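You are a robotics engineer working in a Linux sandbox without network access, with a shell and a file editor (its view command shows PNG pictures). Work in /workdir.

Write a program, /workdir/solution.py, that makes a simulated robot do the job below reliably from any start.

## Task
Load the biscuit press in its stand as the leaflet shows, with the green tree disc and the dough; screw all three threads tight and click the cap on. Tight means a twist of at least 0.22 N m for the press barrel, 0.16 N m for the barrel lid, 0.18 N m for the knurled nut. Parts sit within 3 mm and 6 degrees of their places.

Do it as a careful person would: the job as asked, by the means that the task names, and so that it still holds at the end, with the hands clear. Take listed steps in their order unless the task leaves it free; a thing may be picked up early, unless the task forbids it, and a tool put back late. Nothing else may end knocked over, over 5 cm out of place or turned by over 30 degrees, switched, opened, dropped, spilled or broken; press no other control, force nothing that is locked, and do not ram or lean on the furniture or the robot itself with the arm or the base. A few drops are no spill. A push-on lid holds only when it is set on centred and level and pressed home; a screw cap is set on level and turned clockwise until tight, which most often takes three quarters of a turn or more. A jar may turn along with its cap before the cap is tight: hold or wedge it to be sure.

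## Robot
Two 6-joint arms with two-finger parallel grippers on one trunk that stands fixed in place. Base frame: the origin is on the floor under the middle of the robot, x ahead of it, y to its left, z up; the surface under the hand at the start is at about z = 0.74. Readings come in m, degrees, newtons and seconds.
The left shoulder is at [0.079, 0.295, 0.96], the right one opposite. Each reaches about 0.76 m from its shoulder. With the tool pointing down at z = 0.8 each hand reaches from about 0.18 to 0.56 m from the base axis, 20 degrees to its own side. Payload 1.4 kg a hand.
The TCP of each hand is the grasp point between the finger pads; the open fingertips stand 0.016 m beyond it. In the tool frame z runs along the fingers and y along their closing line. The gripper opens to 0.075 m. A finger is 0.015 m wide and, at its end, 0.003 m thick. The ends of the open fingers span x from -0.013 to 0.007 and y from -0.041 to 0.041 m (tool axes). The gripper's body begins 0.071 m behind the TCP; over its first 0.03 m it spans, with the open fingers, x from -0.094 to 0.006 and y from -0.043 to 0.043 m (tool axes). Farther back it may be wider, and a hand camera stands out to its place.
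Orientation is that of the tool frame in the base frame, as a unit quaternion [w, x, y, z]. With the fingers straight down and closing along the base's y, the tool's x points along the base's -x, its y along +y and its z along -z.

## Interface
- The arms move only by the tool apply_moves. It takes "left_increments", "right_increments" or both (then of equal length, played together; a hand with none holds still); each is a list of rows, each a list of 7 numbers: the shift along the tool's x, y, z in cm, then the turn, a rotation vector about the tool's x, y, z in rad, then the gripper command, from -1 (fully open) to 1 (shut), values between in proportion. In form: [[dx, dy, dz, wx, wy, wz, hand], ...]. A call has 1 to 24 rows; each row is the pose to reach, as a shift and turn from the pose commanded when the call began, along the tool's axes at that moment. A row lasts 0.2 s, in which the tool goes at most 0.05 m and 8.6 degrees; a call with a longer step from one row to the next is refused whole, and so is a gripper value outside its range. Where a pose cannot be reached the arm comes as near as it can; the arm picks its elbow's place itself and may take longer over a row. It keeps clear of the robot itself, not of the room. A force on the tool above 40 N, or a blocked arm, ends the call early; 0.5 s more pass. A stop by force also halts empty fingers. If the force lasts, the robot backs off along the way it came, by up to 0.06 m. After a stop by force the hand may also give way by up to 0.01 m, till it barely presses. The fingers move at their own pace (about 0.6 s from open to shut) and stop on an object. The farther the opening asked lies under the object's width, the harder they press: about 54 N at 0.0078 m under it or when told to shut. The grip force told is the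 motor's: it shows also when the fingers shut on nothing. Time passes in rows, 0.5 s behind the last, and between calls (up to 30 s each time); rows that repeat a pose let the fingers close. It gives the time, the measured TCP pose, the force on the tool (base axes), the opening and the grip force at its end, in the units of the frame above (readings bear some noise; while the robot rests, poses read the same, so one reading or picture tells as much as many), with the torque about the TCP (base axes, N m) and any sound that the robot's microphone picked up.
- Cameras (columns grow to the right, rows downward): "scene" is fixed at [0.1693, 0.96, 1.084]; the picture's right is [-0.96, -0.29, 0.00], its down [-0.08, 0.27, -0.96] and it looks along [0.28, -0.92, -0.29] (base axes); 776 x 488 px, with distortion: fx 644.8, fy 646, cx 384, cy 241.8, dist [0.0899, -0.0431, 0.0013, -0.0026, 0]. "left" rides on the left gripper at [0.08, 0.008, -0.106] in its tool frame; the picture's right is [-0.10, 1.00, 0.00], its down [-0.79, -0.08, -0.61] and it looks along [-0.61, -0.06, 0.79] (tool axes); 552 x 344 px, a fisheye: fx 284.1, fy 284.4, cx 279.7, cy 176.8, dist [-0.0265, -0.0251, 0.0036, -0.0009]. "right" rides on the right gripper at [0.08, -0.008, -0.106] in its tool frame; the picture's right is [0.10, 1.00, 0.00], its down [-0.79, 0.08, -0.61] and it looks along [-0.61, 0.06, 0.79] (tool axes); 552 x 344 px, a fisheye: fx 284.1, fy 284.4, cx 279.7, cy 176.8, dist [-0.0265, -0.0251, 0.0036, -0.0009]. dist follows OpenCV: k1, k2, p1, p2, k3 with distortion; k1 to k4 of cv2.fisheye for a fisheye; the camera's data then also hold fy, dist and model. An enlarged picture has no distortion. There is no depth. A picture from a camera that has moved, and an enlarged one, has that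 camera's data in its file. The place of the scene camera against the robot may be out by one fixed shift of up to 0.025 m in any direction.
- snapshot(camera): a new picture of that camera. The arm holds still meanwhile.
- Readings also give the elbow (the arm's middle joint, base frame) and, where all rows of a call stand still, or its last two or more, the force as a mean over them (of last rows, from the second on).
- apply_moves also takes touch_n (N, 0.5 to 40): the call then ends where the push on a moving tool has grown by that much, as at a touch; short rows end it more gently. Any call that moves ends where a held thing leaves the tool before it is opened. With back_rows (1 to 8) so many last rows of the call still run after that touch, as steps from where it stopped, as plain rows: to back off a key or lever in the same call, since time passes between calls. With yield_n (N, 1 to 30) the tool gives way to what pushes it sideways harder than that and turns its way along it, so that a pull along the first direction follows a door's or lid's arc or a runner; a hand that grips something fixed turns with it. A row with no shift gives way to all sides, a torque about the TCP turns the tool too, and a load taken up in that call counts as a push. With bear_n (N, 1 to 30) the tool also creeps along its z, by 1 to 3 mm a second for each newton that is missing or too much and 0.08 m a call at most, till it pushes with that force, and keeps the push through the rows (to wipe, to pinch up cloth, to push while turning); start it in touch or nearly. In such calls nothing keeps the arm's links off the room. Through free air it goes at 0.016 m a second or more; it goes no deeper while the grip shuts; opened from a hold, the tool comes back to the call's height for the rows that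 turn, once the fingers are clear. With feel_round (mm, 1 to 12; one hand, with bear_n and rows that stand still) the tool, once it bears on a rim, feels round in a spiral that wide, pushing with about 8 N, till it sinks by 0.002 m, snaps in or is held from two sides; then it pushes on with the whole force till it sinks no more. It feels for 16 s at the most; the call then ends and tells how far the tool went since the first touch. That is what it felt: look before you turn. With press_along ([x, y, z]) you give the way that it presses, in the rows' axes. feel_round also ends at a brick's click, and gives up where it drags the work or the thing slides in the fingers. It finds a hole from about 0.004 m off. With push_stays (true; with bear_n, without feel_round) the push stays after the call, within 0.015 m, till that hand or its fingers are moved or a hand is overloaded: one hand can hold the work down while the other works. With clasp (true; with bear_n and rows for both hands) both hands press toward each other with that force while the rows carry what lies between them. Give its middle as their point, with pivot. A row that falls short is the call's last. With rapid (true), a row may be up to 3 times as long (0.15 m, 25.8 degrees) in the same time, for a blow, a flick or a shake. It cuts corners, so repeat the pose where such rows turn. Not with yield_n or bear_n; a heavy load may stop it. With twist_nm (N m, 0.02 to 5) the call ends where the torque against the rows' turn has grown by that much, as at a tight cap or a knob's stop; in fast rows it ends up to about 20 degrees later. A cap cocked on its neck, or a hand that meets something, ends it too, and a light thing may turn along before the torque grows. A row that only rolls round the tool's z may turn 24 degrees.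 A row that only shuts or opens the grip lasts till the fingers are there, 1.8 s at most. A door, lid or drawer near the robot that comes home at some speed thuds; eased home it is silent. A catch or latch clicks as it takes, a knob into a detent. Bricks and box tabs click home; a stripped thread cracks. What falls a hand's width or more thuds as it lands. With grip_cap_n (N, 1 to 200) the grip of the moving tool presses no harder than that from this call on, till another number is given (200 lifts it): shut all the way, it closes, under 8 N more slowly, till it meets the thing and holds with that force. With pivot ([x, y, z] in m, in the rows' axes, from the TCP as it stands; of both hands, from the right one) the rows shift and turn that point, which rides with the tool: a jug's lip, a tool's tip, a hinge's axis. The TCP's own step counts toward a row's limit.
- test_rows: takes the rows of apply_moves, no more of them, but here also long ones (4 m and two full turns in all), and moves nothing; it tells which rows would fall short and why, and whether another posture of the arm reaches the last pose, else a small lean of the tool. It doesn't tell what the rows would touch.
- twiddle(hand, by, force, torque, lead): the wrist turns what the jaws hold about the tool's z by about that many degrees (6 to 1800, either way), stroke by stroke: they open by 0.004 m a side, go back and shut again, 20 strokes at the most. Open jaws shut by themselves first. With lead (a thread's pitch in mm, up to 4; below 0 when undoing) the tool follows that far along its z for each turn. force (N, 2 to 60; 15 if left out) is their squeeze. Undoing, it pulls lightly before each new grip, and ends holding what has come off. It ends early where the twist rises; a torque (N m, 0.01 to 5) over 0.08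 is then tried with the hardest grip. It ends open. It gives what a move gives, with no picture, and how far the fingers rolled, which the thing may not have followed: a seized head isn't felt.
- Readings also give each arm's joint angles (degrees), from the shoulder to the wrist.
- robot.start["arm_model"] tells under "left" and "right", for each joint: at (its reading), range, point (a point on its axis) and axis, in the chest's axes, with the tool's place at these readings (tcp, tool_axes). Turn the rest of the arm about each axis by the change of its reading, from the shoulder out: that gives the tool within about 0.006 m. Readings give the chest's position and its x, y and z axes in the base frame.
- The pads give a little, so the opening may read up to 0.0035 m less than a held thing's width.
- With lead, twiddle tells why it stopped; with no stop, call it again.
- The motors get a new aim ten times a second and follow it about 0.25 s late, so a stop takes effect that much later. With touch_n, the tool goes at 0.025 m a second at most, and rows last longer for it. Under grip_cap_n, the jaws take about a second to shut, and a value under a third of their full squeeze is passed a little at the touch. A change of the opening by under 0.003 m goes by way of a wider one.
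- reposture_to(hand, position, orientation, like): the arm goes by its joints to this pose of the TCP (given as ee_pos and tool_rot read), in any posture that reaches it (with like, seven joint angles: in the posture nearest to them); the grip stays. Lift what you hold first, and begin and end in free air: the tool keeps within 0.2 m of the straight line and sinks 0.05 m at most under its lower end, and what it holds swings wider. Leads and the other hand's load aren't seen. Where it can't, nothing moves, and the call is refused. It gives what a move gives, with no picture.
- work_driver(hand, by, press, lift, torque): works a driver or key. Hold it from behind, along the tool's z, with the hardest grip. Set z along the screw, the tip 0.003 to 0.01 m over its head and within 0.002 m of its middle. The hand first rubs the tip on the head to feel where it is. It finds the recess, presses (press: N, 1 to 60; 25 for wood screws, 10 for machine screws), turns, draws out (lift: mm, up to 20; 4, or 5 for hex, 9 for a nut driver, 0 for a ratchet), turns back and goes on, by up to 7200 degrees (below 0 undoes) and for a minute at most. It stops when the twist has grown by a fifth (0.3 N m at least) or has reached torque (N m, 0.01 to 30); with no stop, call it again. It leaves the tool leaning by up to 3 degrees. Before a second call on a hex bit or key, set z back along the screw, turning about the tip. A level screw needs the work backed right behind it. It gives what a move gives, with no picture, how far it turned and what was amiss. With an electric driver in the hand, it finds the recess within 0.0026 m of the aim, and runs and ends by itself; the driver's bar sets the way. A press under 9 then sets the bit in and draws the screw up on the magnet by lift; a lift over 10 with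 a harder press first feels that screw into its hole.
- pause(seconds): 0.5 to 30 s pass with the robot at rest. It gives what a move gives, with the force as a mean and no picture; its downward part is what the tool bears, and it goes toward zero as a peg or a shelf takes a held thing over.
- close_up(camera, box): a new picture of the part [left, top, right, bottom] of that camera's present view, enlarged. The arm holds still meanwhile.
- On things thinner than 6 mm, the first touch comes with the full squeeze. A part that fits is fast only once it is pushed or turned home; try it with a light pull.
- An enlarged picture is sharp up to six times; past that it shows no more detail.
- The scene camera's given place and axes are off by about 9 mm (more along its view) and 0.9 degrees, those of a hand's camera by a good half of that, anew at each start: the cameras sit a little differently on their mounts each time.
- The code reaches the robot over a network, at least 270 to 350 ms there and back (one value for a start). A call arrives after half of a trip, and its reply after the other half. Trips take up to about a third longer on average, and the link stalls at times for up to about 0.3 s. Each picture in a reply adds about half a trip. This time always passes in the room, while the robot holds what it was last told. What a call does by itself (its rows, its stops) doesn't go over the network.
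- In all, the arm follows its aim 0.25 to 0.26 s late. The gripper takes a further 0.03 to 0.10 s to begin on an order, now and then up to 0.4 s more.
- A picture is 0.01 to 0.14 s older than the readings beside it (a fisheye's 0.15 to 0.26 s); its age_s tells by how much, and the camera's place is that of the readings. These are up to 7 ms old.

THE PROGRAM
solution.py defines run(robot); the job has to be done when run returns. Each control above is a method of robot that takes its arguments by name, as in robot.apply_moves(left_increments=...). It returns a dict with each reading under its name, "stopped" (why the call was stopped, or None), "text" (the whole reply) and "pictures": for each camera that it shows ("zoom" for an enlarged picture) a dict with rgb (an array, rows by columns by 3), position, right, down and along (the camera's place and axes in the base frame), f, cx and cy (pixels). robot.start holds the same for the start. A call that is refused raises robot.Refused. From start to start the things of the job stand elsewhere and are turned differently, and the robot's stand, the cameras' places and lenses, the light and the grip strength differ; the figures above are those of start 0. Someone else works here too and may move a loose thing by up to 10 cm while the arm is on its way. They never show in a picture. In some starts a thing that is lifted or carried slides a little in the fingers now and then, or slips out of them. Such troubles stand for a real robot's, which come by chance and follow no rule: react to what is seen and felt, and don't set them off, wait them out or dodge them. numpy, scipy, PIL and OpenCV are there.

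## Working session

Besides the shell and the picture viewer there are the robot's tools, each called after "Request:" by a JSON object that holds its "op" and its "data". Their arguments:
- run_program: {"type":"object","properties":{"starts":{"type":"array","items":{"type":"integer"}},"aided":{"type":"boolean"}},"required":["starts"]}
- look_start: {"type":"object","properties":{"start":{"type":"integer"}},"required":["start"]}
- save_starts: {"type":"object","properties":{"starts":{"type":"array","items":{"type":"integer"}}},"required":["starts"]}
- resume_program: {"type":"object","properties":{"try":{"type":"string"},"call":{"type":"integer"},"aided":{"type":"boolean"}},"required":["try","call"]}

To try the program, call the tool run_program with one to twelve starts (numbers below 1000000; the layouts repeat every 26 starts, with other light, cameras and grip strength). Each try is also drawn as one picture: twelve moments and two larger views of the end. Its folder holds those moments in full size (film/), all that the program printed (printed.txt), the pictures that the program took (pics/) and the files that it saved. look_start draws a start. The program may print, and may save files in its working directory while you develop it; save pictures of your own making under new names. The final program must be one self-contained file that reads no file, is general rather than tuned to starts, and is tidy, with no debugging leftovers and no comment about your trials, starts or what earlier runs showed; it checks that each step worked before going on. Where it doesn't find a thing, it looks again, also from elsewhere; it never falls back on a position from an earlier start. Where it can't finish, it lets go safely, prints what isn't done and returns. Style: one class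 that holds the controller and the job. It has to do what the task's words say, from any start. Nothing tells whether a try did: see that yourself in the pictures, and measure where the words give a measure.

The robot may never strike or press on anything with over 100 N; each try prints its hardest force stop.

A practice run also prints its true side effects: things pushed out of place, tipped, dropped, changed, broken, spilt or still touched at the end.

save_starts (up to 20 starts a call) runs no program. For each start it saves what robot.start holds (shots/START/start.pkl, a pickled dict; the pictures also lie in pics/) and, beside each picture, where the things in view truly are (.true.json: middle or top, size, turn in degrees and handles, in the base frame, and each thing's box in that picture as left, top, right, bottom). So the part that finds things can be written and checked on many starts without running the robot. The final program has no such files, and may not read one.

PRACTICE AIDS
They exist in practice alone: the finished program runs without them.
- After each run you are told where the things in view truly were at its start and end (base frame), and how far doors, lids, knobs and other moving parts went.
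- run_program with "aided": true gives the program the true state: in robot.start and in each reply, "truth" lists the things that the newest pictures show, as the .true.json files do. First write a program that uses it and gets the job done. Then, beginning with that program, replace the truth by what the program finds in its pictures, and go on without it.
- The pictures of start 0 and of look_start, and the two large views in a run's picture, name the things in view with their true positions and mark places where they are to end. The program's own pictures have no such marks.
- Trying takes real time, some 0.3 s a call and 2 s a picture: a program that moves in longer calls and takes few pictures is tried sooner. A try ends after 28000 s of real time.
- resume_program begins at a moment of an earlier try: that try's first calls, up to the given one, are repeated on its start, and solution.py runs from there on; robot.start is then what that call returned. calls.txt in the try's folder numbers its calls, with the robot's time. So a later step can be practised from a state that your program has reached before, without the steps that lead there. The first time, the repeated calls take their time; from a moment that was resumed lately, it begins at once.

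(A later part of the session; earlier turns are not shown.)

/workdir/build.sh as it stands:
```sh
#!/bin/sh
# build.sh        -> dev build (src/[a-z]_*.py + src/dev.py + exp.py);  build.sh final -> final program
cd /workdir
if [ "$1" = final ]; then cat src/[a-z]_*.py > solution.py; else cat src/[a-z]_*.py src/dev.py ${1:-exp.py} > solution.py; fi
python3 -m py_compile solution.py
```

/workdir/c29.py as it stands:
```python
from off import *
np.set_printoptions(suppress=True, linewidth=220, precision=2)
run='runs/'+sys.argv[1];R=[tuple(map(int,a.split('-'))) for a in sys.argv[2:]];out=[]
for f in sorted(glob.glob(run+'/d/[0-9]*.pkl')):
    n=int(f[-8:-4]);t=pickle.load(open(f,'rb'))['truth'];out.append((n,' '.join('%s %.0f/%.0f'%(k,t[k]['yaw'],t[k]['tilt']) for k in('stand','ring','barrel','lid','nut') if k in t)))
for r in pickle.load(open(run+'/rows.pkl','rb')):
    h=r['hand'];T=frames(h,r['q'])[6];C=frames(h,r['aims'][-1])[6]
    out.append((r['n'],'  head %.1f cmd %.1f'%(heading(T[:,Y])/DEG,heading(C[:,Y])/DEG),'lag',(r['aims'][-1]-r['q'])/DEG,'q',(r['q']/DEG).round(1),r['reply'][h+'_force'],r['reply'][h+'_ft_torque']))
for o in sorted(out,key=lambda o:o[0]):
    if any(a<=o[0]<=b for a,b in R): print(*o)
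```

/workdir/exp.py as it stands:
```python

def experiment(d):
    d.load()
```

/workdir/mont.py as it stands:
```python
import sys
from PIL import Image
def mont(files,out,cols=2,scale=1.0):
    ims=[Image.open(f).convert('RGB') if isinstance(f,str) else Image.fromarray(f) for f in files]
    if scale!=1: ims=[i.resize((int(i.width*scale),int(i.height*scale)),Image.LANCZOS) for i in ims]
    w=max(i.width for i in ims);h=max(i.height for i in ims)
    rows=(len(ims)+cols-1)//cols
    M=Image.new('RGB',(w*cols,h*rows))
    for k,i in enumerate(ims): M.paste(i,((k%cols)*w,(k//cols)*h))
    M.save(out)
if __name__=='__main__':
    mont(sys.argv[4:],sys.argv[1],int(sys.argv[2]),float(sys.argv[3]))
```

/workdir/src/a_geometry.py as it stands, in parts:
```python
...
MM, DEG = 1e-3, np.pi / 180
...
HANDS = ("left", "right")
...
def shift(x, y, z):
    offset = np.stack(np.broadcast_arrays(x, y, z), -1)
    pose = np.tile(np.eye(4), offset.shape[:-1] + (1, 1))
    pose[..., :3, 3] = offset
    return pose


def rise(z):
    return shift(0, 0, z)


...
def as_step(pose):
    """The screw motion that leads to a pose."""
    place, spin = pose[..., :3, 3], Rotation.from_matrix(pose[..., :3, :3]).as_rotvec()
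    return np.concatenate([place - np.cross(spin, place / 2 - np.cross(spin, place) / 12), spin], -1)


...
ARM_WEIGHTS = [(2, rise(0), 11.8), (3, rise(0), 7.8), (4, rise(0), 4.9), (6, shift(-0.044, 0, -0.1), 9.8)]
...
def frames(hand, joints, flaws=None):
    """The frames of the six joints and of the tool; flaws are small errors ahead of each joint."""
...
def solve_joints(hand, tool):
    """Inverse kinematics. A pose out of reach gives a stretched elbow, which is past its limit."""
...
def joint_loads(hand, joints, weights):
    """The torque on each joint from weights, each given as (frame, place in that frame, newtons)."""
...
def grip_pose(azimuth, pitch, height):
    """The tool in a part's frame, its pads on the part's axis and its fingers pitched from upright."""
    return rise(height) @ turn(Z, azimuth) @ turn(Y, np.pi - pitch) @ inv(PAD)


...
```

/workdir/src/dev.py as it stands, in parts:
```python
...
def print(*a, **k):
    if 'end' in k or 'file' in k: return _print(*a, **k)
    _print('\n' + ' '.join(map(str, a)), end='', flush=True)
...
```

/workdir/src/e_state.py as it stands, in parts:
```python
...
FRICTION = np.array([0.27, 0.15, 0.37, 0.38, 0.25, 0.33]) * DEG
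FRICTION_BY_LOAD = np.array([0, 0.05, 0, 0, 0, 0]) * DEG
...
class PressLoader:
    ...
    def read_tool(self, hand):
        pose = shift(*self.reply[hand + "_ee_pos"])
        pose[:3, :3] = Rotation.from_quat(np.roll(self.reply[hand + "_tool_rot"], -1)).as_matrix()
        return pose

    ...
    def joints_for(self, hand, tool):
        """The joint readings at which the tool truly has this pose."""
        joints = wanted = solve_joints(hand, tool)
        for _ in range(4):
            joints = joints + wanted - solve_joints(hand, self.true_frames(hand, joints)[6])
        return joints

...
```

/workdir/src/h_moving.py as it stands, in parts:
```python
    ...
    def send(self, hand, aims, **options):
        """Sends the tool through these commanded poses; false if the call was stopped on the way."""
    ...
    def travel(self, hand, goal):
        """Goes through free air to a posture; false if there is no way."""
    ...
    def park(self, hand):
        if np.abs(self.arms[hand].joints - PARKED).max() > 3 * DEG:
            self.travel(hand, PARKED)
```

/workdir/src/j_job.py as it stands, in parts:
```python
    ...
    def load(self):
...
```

View /workdir/v/a.png

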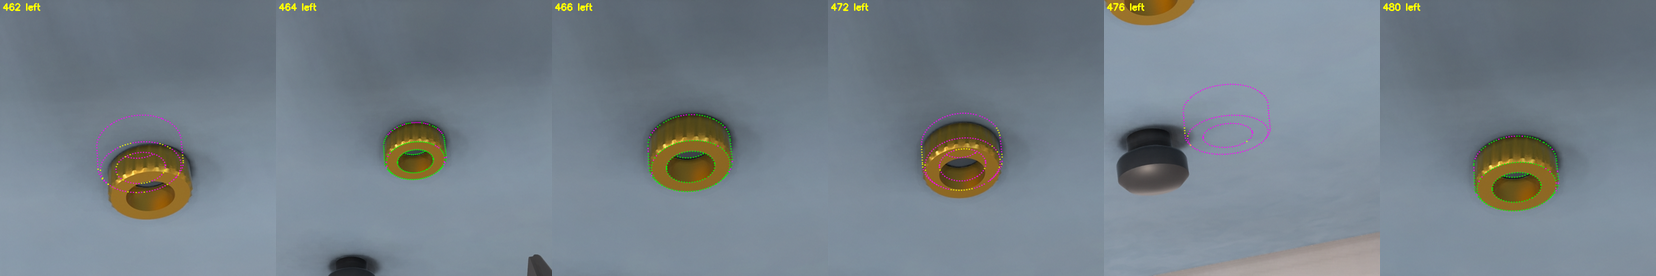

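```bash
cd /workdir && export OMP_NUM_THREADS=1 OPENBLAS_NUM_THREADS=1; python3 c29.py 031_start4 460-480 | grep head | cut -c1-170; cat > c33.py <<'E'
from off import *
for run in sys.argv[1:]:
    rows=pickle.load(open('runs/%s/rows.pkl'%run,'rb'));out=[]
    for r in rows:
        f='runs/%s/d/%04d.pkl'%(run,r['n']+1)
        if glob.glob(f):
            z=pickle.load(open(f,'rb'))
            if z['hand']==r['hand']:
                s=as_step(inv(frames(r['hand'],r['q'])[6])@z['tool'])*U;out.append((norm(s[:3]),norm(s[3:]),r['n']+1,r['q'][2]/DEG))
    out=np.array(out);print(run,len(out),np.percentile(out[:,:2],[50,75,90],axis=0).T,'\n',out[np.argsort(-out[:,0])[:10]].T)
E
python3 c33.py 027_start2 030_start1 031_start4
```

```text
460   head 75.0 cmd 74.3 lag [-0.64 -0.78  1.02  0.21  0.17 -0.05] q [-14.6 -29.5 114.4  55.2  90.1   0.4] [0.0, 0.3, 1.4] [-0.01, 0.0, 0.05]
461   head 49.0 cmd 48.6 lag [-0.3   1.83 -3.54  2.5  -0.49 -0.46] q [ 25.   60.6  38.1  46.9  84.4 -15.6] [-5.9, 2.7, -0.6] [0.0, -0.06, 0.02]
465   head 48.9 cmd 48.9 lag [-0.24  1.09 -0.69  0.59 -0.25 -0.01] q [ 24.8  62.8  32.4  50.2  84.1 -15.8] [-5.3, 2.3, -1.2] [-0.02, -0.02, 0.01]
468   head 48.9 cmd 49.0 lag [ 0.01  1.08 -0.77  0.55 -0.17  0.32] q [ 24.8  63.8  30.5  51.2  84.1 -15.7] [-4.6, 2.2, -0.3] [0.03, -0.05, -0.01]
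471   head 49.0 cmd 48.8 lag [ 0.12 -0.86  3.18 -1.66 -0.15  0.06] q [ 24.9  64.   26.9  52.7  84.  -15.6] [-4.1, 1.6, -0.6] [-0.02, -0.02, -0.02]
475   head 35.4 cmd 35.1 lag [-0.18 -1.24  0.86 -1.09 -0.62 -0.32] q [ 17.4  50.7  65.6  23.5  68.  -31.1] [5.0, -1.9, -0.1] [0.04, 0.03, 0.03]
479   head 48.7 cmd 48.9 lag [ 0.26  1.17 -1.96  1.07  0.35  0.32] q [ 24.9  61.8  35.5  48.8  84.  -15.7] [-6.3, 2.5, -1.3] [-0.03, -0.06, -0.07]
027_start2 71 [[0.61 0.86 1.45]
 [0.15 0.18 0.21]] 
 [[  3.18   2.32   2.02   1.83   1.7    1.54   1.53   1.45   1.34   1.33]
 [  0.41   0.32   0.4    0.16   0.21   0.25   0.17   0.03   0.25   0.05]
 [163.    55.    15.   158.   193.    17.   177.   417.   361.   299.  ]
 [ 42.89  82.05  53.89  40.86  73.64  58.71 146.1  117.46 125.81  63.51]]
030_start1 68 [[1.07 1.44 1.74]
 [0.08 0.12 0.14]] 
 [[  2.57   2.09   1.92   1.86   1.83   1.76   1.74   1.74   1.63   1.59]
 [  0.2    0.28   0.07   0.17   0.05   0.03   0.08   0.26   0.04   0.08]
 [ 48.   480.   264.    46.   322.   566.   147.    99.   229.   472.  ]
 [127.   109.76 118.24  94.75 120.52  95.76 141.62  87.86 143.33 109.76]]
031_start4 63 [[0.97 1.61 2.06]
 [0.17 0.23 0.29]] 
 [[  8.94   4.86   3.09   2.64   2.32   2.32   2.11   1.87   1.82   1.81]
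 [  1.38   0.5    0.43   0.32   0.31   0.29   0.28   0.15   0.01   0.24]
 [476.   483.   406.    61.    44.    64.   469.   317.   398.   291.  ]
 [ 65.6   65.16  35.26 119.88  77.75 123.53  30.46  88.84  87.63  72.88]]
```

```bash
cd /workdir && export OMP_NUM_THREADS=1 OPENBLAS_NUM_THREADS=1; sed -n '474,478p' runs/031_start4/calls.txt; ls runs/031_start4/pics | tail -12; cat > c34.py <<'E'
from off import *
rows={r['n']:r for r in pickle.load(open('runs/031_start4/rows.pkl','rb'))}
print(rows[475]['q0']/DEG,'\n',rows[475]['aims']/DEG)
for n in (476,478,483,485):
    z=pickle.load(open('runs/031_start4/d/%04d.pkl'%n,'rb'));print(n,z['focal'],z['centre'],solve_joints('left',z['tool'])/DEG, (inv(z['camera'])@z['poses']['nut'])[:3,3], z['fits']['nut']['pose'][:3,3])
for run in sys.argv[1:]:
    rows=pickle.load(open('runs/%s/rows.pkl'%run,'rb'))
    for h in HANDS:
      out=[];out2=[]
      for r in rows:
        if r['hand']!=h: continue
        f='runs/%s/d/%04d.pkl'%(run,r['n']+1)
        if glob.glob(f):
            z=pickle.load(open(f,'rb'))
            if z['hand']==h: out.append(as_step(inv(frames(h,r['q'])[6])@z['tool'])*U)
      Z_=[(int(f[-8:-4]),pickle.load(open(f,'rb'))) for f in sorted(glob.glob('runs/%s/d/0*.pkl'%run))]
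      for (a,p),(b,q) in zip(Z_,Z_[1:]):
        if b==a+1 and p['hand']==q['hand']==h: out2.append(as_step(inv(p['tool'])@q['tool'])*U)
      out=np.array(out);print(run,h,np.median(out,0),1.48*np.median(abs(out-np.median(out,0)),0),'pic-pic',np.std(out2,0))
E
python3 c34.py 027_start2 030_start1 031_start4
```

```text
474 857.4 s close_up
475 870.0 s apply_moves
476 870.3 s close_up
477 871.0 s snapshot
478 871.9 s close_up
530_zoom.json
530_zoom.png
533_zoom.json
533_zoom.png
534_left.json
534_left.png
536_zoom.json
536_zoom.png
537_left.json
537_left.png
538_zoom.json
538_zoom.png
[ 24.95  64.04  26.91  52.58  84.14 -15.59] 
 [[ 22.82  59.71  37.07  44.74  79.75 -19.8 ]
 [ 20.97  56.28  46.87  37.28  75.61 -23.68]
 [ 19.12  52.85  56.66  29.83  71.47 -27.56]
 [ 17.26  49.42  66.45  22.37  67.33 -31.44]]
476 1484.2 [226.6 765.6] [ 17.45  50.48  64.92  22.96  68.   -31.15] [ 0.   -0.11  0.28] [ 0.   -0.11  0.28]
478 967.7 [304.  705.1] [ 17.43  50.43  65.62  22.97  67.97 -31.17] [ 0.   -0.1   0.28] [ 0.   -0.1   0.28]
483 1444.8 [256.1 817.9] [ 17.52  50.26  65.92  22.63  67.77 -31.28] [ 0.01 -0.1   0.28] [ 0.01 -0.1   0.28]
485 1089.5 [253.2 689.2] [ 17.54  50.27  65.93  22.65  67.75 -31.27] [ 0.01 -0.1   0.28] [ 0.01 -0.1   0.28]
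027_start2 left [ 0.19 -0.36 -0.17 -0.07  0.05  0.09] [0.29 0.28 0.14 0.06 0.06 0.05] pic-pic [0.04 0.04 0.02 0.   0.   0.  ]
027_start2 right [ 0.02  0.2  -0.61  0.07  0.1  -0.02] [0.34 0.23 0.4  0.06 0.08 0.07] pic-pic [0.03 0.04 0.01 0.   0.   0.  ]
030_start1 left [-0.73  0.04  0.09 -0.01  0.01 -0.04] [0.34 0.31 0.24 0.05 0.07 0.05] pic-pic [0.05 0.04 0.04 0.   0.01 0.  ]
030_start1 right [ 0.48  0.59 -1.14  0.01 -0.02  0.  ] [0.17 0.57 0.32 0.05 0.06 0.04] pic-pic nan
031_start4 left [-0.06  0.24 -0.08 -0.14  0.    0.03] [0.43 0.25 0.27 0.06 0.09 0.06] pic-pic [0.08 0.05 0.04 0.   0.01 0.01]
031_start4 right [ 1.4   0.13 -0.07 -0.08  0.11 -0.  ] [0.56 0.28 0.29 0.07 0.09 0.03] pic-pic [0. 0. 0. 0. 0. 0.]
numpy/_core/_methods.py:222: RuntimeWarning: Degrees of freedom <= 0 for slice
  ret = _var(a, axis=axis, dtype=dtype, out=out, ddof=ddof,
numpy/_core/_methods.py:180: RuntimeWarning: invalid value encountered in divide
  arrmean = um.true_divide(arrmean, div, out=arrmean,
numpy/_core/_methods.py:214: RuntimeWarning: invalid value encountered in scalar divide
  ret = ret.dtype.type(ret / rcount)
```

```bash
cd /workdir && export OMP_NUM_THREADS=1 OPENBLAS_NUM_THREADS=1; cd runs/031_start4/pics; for f in $(ls *.json | tail -14); do echo $f $(python3 -c "
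import json;j=json.load(open('$f'));print({k:j[k] for k in j if k in('age_s','position','along','cx','cy','f','time')})"); done; cd /workdir; python3 mont.py v/a.png 6 .5 runs/031_start4/d/{0476,w0477,0478,0483,w0484,0485}.png
```

```text
519_left.json {'position': [0.5162, 0.1272, 0.9392], 'along': [0.6928, -0.6539, -0.304], 'f': 284.1, 'cx': 279.7, 'cy': 176.8, 'age_s': 0.209}
521_zoom.json {'position': [0.5178, 0.125, 0.9398], 'along': [0.693, -0.6551, -0.3009], 'f': 1465.2, 'cx': 215.6, 'cy': 784.7, 'age_s': 0.203}
522_left.json {'position': [0.5179, 0.1252, 0.94], 'along': [0.6932, -0.6551, -0.3003], 'f': 284.1, 'cx': 279.7, 'cy': 176.8, 'age_s': 0.199}
524_zoom.json {'position': [0.5195, 0.1236, 0.9513], 'along': [0.7007, -0.6583, -0.2752], 'f': 1392.1, 'cx': 234.1, 'cy': 859.8, 'age_s': 0.192}
525_left.json {'position': [0.5197, 0.1234, 0.9514], 'along': [0.7007, -0.6584, -0.2749], 'f': 284.1, 'cx': 279.7, 'cy': 176.8, 'age_s': 0.197}
526_zoom.json {'position': [0.5197, 0.1234, 0.9514], 'along': [0.7007, -0.6584, -0.2749], 'f': 1094.7, 'cx': 253.1, 'cy': 749.5, 'age_s': 0.199}
528_zoom.json {'position': [0.548, 0.1911, 0.8932], 'along': [0.5363, -0.8357, -0.1191], 'f': 1484.2, 'cx': 227.1, 'cy': 766.1, 'age_s': 0.208}
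529_left.json {'position': [0.5471, 0.1913, 0.8921], 'along': [0.5358, -0.8355, -0.1215], 'f': 284.1, 'cx': 279.7, 'cy': 176.8, 'age_s': 0.223}
530_zoom.json {'position': [0.5453, 0.1921, 0.8902], 'along': [0.5347, -0.8354, -0.1278], 'f': 967.7, 'cx': 304.5, 'cy': 705.6, 'age_s': 0.215}
533_zoom.json {'position': [0.5125, 0.127, 0.9336], 'along': [0.6874, -0.6534, -0.317], 'f': 1492.0, 'cx': 203.4, 'cy': 751.4, 'age_s': 0.224}
534_left.json {'position': [0.5127, 0.1267, 0.9343], 'along': [0.688, -0.6538, -0.3148], 'f': 284.1, 'cx': 279.7, 'cy': 176.8, 'age_s': 0.219}
536_zoom.json {'position': [0.5454, 0.1911, 0.8903], 'along': [0.5307, -0.8385, -0.1235], 'f': 1444.8, 'cx': 256.6, 'cy': 818.4, 'age_s': 0.204}
537_left.json {'position': [0.5452, 0.1909, 0.8901], 'along': [0.5304, -0.8386, -0.1241], 'f': 284.1, 'cx': 279.7, 'cy': 176.8, 'age_s': 0.22}
538_zoom.json {'position': [0.5452, 0.191, 0.8901], 'along': [0.5304, -0.8386, -0.124], 'f': 1089.5, 'cx': 253.7, 'cy': 689.7, 'age_s': 0.198}
```

View /workdir/v/a.png

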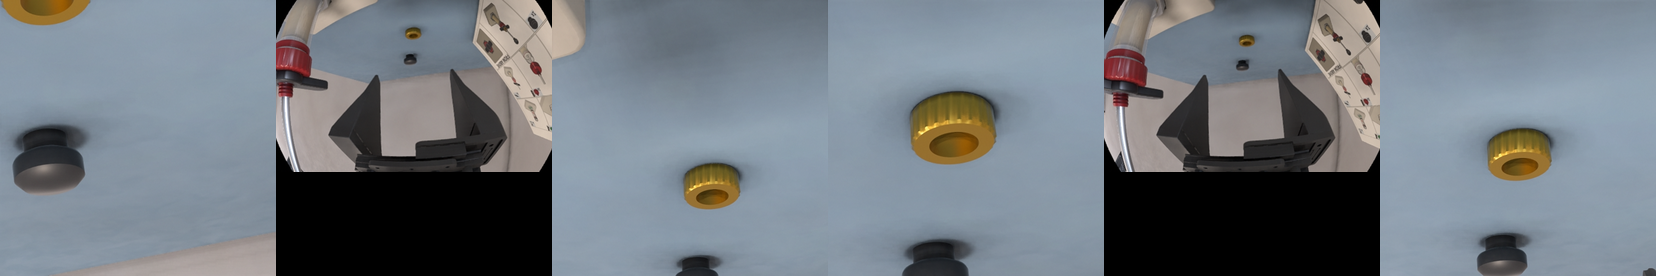

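```bash
cd /workdir && cat > e2.py <<'E'
def experiment(d):
    h='right'; d.park('left'); out=[]
    arm=d.arms[h]
    for P in ((.35,-.1,.95),(.5,0,.95),(.62,-.08,.95)):
        tool=shift(*P)@grip_pose(.5,50*DEG,0); d.travel(h,d.joints_for(h,tool))
        high, low = d.joints_for(h, rise(np.array([6 * MM, 0])) @ tool)
        de=np.copysign(np.maximum(np.abs(high - low), 0.2 * DEG), high - low); f=(FRICTION + FRICTION_BY_LOAD * np.abs(joint_loads(h, low, ARM_WEIGHTS)))*np.sign(de)
        prof={'A':low+np.outer([1,1,.5,0],de)+np.outer([1,1,-1,-1],f),
              'B':low-f+np.outer([.5,1,1,.85,.65,.45,.28,.14,.05,0],de+2*f),
              'C':low-f+np.outer([1,1,.6,.3,.1,0,0,0],de+2*f),
              'E':low+np.outer([2,-1.8,1.6,-1.4,1.2,-1.05,.9,-.75,.6,-.4,.2,0],np.abs(f))}
        for k,path in prof.items():
            for i in range(9):
                d.send(h,frames(h,path)[6]); a=d.read_tool(h)
                d.reply=d.robot.pause(seconds=.5); b=d.read_tool(h)
                out.append((P,k,a,b,frames(h,low)[6]))
    pickle.dump(out,open('out.pkl','wb'))
E
./build.sh e2.py; cat > c35.py <<'E'
from off import *
for run in sys.argv[1:]:
    o=pickle.load(open(run+'/out.pkl','rb'));print(run)
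    for P in dict.fromkeys(x[0] for x in o):
        for k in dict.fromkeys(x[1] for x in o):
            r=[x for x in o if x[:2]==(P,k)];a,b=(np.array([x[i] for x in r]) for i in(2,3));q=solve_joints('right',b)
            print(P,k,'step rms',np.sqrt((np.diff(b[:,:3,3],axis=0)**2).mean(0))*1e3,'creep %.2f'%(np.sqrt(((a-b)[:,:3,3]**2).sum(1).mean())*1e3),'q',np.sqrt((np.diff(q,axis=0)**2).mean(0))/DEG,'std',b[:,:3,3].std(0)*1e3)
E
```

```text
(no output)
```

Request:
{"op": "run_program", "data": {"starts": [4], "aided": true}}

```text
start 4: the program ran to its end; ended at 435 s after 220 calls; force stops 0; side effects: none; picture: runs/032_start4/film.png
truly, at the start (base frame, m): filling stand middle [0.499, 0.074, 0.752], turned 48.0 degrees; disc ring middle [0.251, -0.029, 0.749], turned 4.0 degrees; tree disc middle [0.281, 0.238, 0.76], turned -32.0 degrees; chilled dough roll middle [0.272, 0.086, 0.772], turned -119.0 degrees; press plunger middle [0.473, -0.075, 0.807], turned 147.0 degrees; finger bar middle [0.596, -0.271, 0.744], turned 131.0 degrees; press barrel middle [0.502, 0.24, 0.785], turned -72.0 degrees; barrel lid middle [0.595, -0.111, 0.757], turned -161.0 degrees; knurled nut middle [0.693, -0.012, 0.746], turned -111.0 degrees; push cap middle [0.755, -0.137, 0.753], turned -9.0 degrees; heart disc middle [0.347, 0.196, 0.76], turned -32.0 degrees; disc rest middle [0.281, 0.238, 0.749], turned -32.0 degrees; star disc middle [0.216, 0.28, 0.76], turned -32.0 degrees; dough coaster middle [0.159, 0.194, 0.743], turned -45.0 degrees
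truly, at the end (base frame, m): filling stand middle [0.499, 0.074, 0.752], turned 48.0 degrees; disc ring middle [0.251, -0.029, 0.749], turned 4.0 degrees; tree disc middle [0.281, 0.238, 0.76], turned -32.0 degrees; chilled dough roll middle [0.272, 0.086, 0.772], turned -119.0 degrees; press plunger middle [0.473, -0.075, 0.807], turned 147.0 degrees; finger bar middle [0.596, -0.271, 0.744], turned 131.0 degrees; press barrel middle [0.502, 0.24, 0.785], turned -72.0 degrees; barrel lid middle [0.595, -0.111, 0.757], turned -161.0 degrees; knurled nut middle [0.693, -0.012, 0.746], turned -111.0 degrees; push cap middle [0.755, -0.137, 0.753], turned -9.0 degrees; star disc middle [0.216, 0.28, 0.76], turned -32.0 degrees; disc rest middle [0.281, 0.238, 0.749], turned -32.0 degrees; heart disc middle [0.347, 0.196, 0.76], turned -32.0 degrees; biscuit press leaflet middle [0.762, 0.231, 0.873], turned -42.0 degrees; dough coaster middle [0.159, 0.194, 0.743], turned -45.0 degrees
calls 220 pics 0 real 182 in calls 181
```

```bash
cd /workdir; python3 c35.py runs/032*
```

```text
runs/032_start4
(0.35, -0.1, 0.95) A step rms [0.65 0.67 0.84] creep 0.82 q [0.17 0.15 0.22 0.3  0.14 0.09] std [0.54 0.63 0.78]
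(0.35, -0.1, 0.95) B step rms [0.91 0.56 0.41] creep 0.24 q [0.12 0.17 0.15 0.19 0.17 0.12] std [0.55 0.41 0.44]
(0.35, -0.1, 0.95) C step rms [0.57 0.56 1.  ] creep 0.14 q [0.1  0.18 0.16 0.11 0.16 0.13] std [0.35 0.42 0.77]
(0.35, -0.1, 0.95) E step rms [0.69 0.49 1.04] creep 0.09 q [0.11 0.17 0.11 0.18 0.22 0.21] std [0.38 0.42 0.71]
(0.5, 0, 0.95) A step rms [0.7  0.97 2.17] creep 0.26 q [0.11 0.12 0.39 0.41 0.12 0.12] std [0.71 0.59 1.68]
(0.5, 0, 0.95) B step rms [0.59 0.93 1.12] creep 0.49 q [0.08 0.11 0.24 0.23 0.23 0.16] std [0.35 0.6  0.71]
(0.5, 0, 0.95) C step rms [0.69 1.   1.94] creep 0.16 q [0.04 0.12 0.38 0.25 0.22 0.07] std [0.41 0.7  1.22]
(0.5, 0, 0.95) E step rms [0.93 0.28 3.18] creep 0.31 q [0.05 0.23 0.44 0.38 0.14 0.14] std [0.66 0.21 1.74]
(0.62, -0.08, 0.95) A step rms [0.95 0.54 2.81] creep 0.60 q [0.05 0.16 0.56 0.49 0.19 0.13] std [0.69 0.39 1.82]
(0.62, -0.08, 0.95) B step rms [0.34 0.61 1.64] creep 0.17 q [0.13 0.17 0.22 0.21 0.33 0.18] std [0.32 0.54 1.1 ]
(0.62, -0.08, 0.95) C step rms [0.93 0.59 2.21] creep 0.19 q [0.08 0.12 0.52 0.3  0.19 0.19] std [0.63 0.31 1.63]
(0.62, -0.08, 0.95) E step rms [0.86 0.65 1.98] creep 0.25 q [0.06 0.18 0.45 0.28 0.09 0.12] std [0.69 0.36 1.76]
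```

```bash
cd /workdir && ls && wc -l src/*.py && cat build.sh
```

```text
__pycache__
build.sh
c1.py
c10.py
c11.py
c12.py
c13.py
c14.py
c15.py
c16.py
c17.py
c18.py
c19.py
c2.py
c20.py
c21.py
c22.py
c23.py
c24.py
c25.py
c26.py
c27.py
c28.py
c29.py
c3.py
c30.py
c31.py
c32.py
c33.py
c34.py
c35.py
c4.py
c5.py
c6.py
c6b.py
c7.py
c8.py
c9.py
cal1.pkl
e1.py
e2.py
ed.py
exp.py
full.py
kin.py
layouts.pkl
lg
low.py
lq
mont.py
mounts.pkl
off.py
old
pics
runs
shapes.py
shots
shw.py
solution.py
src
start0
v
vis.py
  238 src/a_geometry.py
  116 src/b_shapes.py
  155 src/c_edges.py
  125 src/d_colours.py
  104 src/dev.py
  165 src/e_state.py
   91 src/f_seeing.py
  119 src/g_finding.py
  125 src/h_moving.py
  144 src/i_handling.py
  283 src/j_job.py
 1665 total
#!/bin/sh
# build.sh        -> dev build (src/[a-z]_*.py + src/dev.py + exp.py);  build.sh final -> final program
cd /workdir
if [ "$1" = final ]; then cat src/[a-z]_*.py > solution.py; else cat src/[a-z]_*.py src/dev.py ${1:-exp.py} > solution.py; fi
python3 -m py_compile solution.py
```

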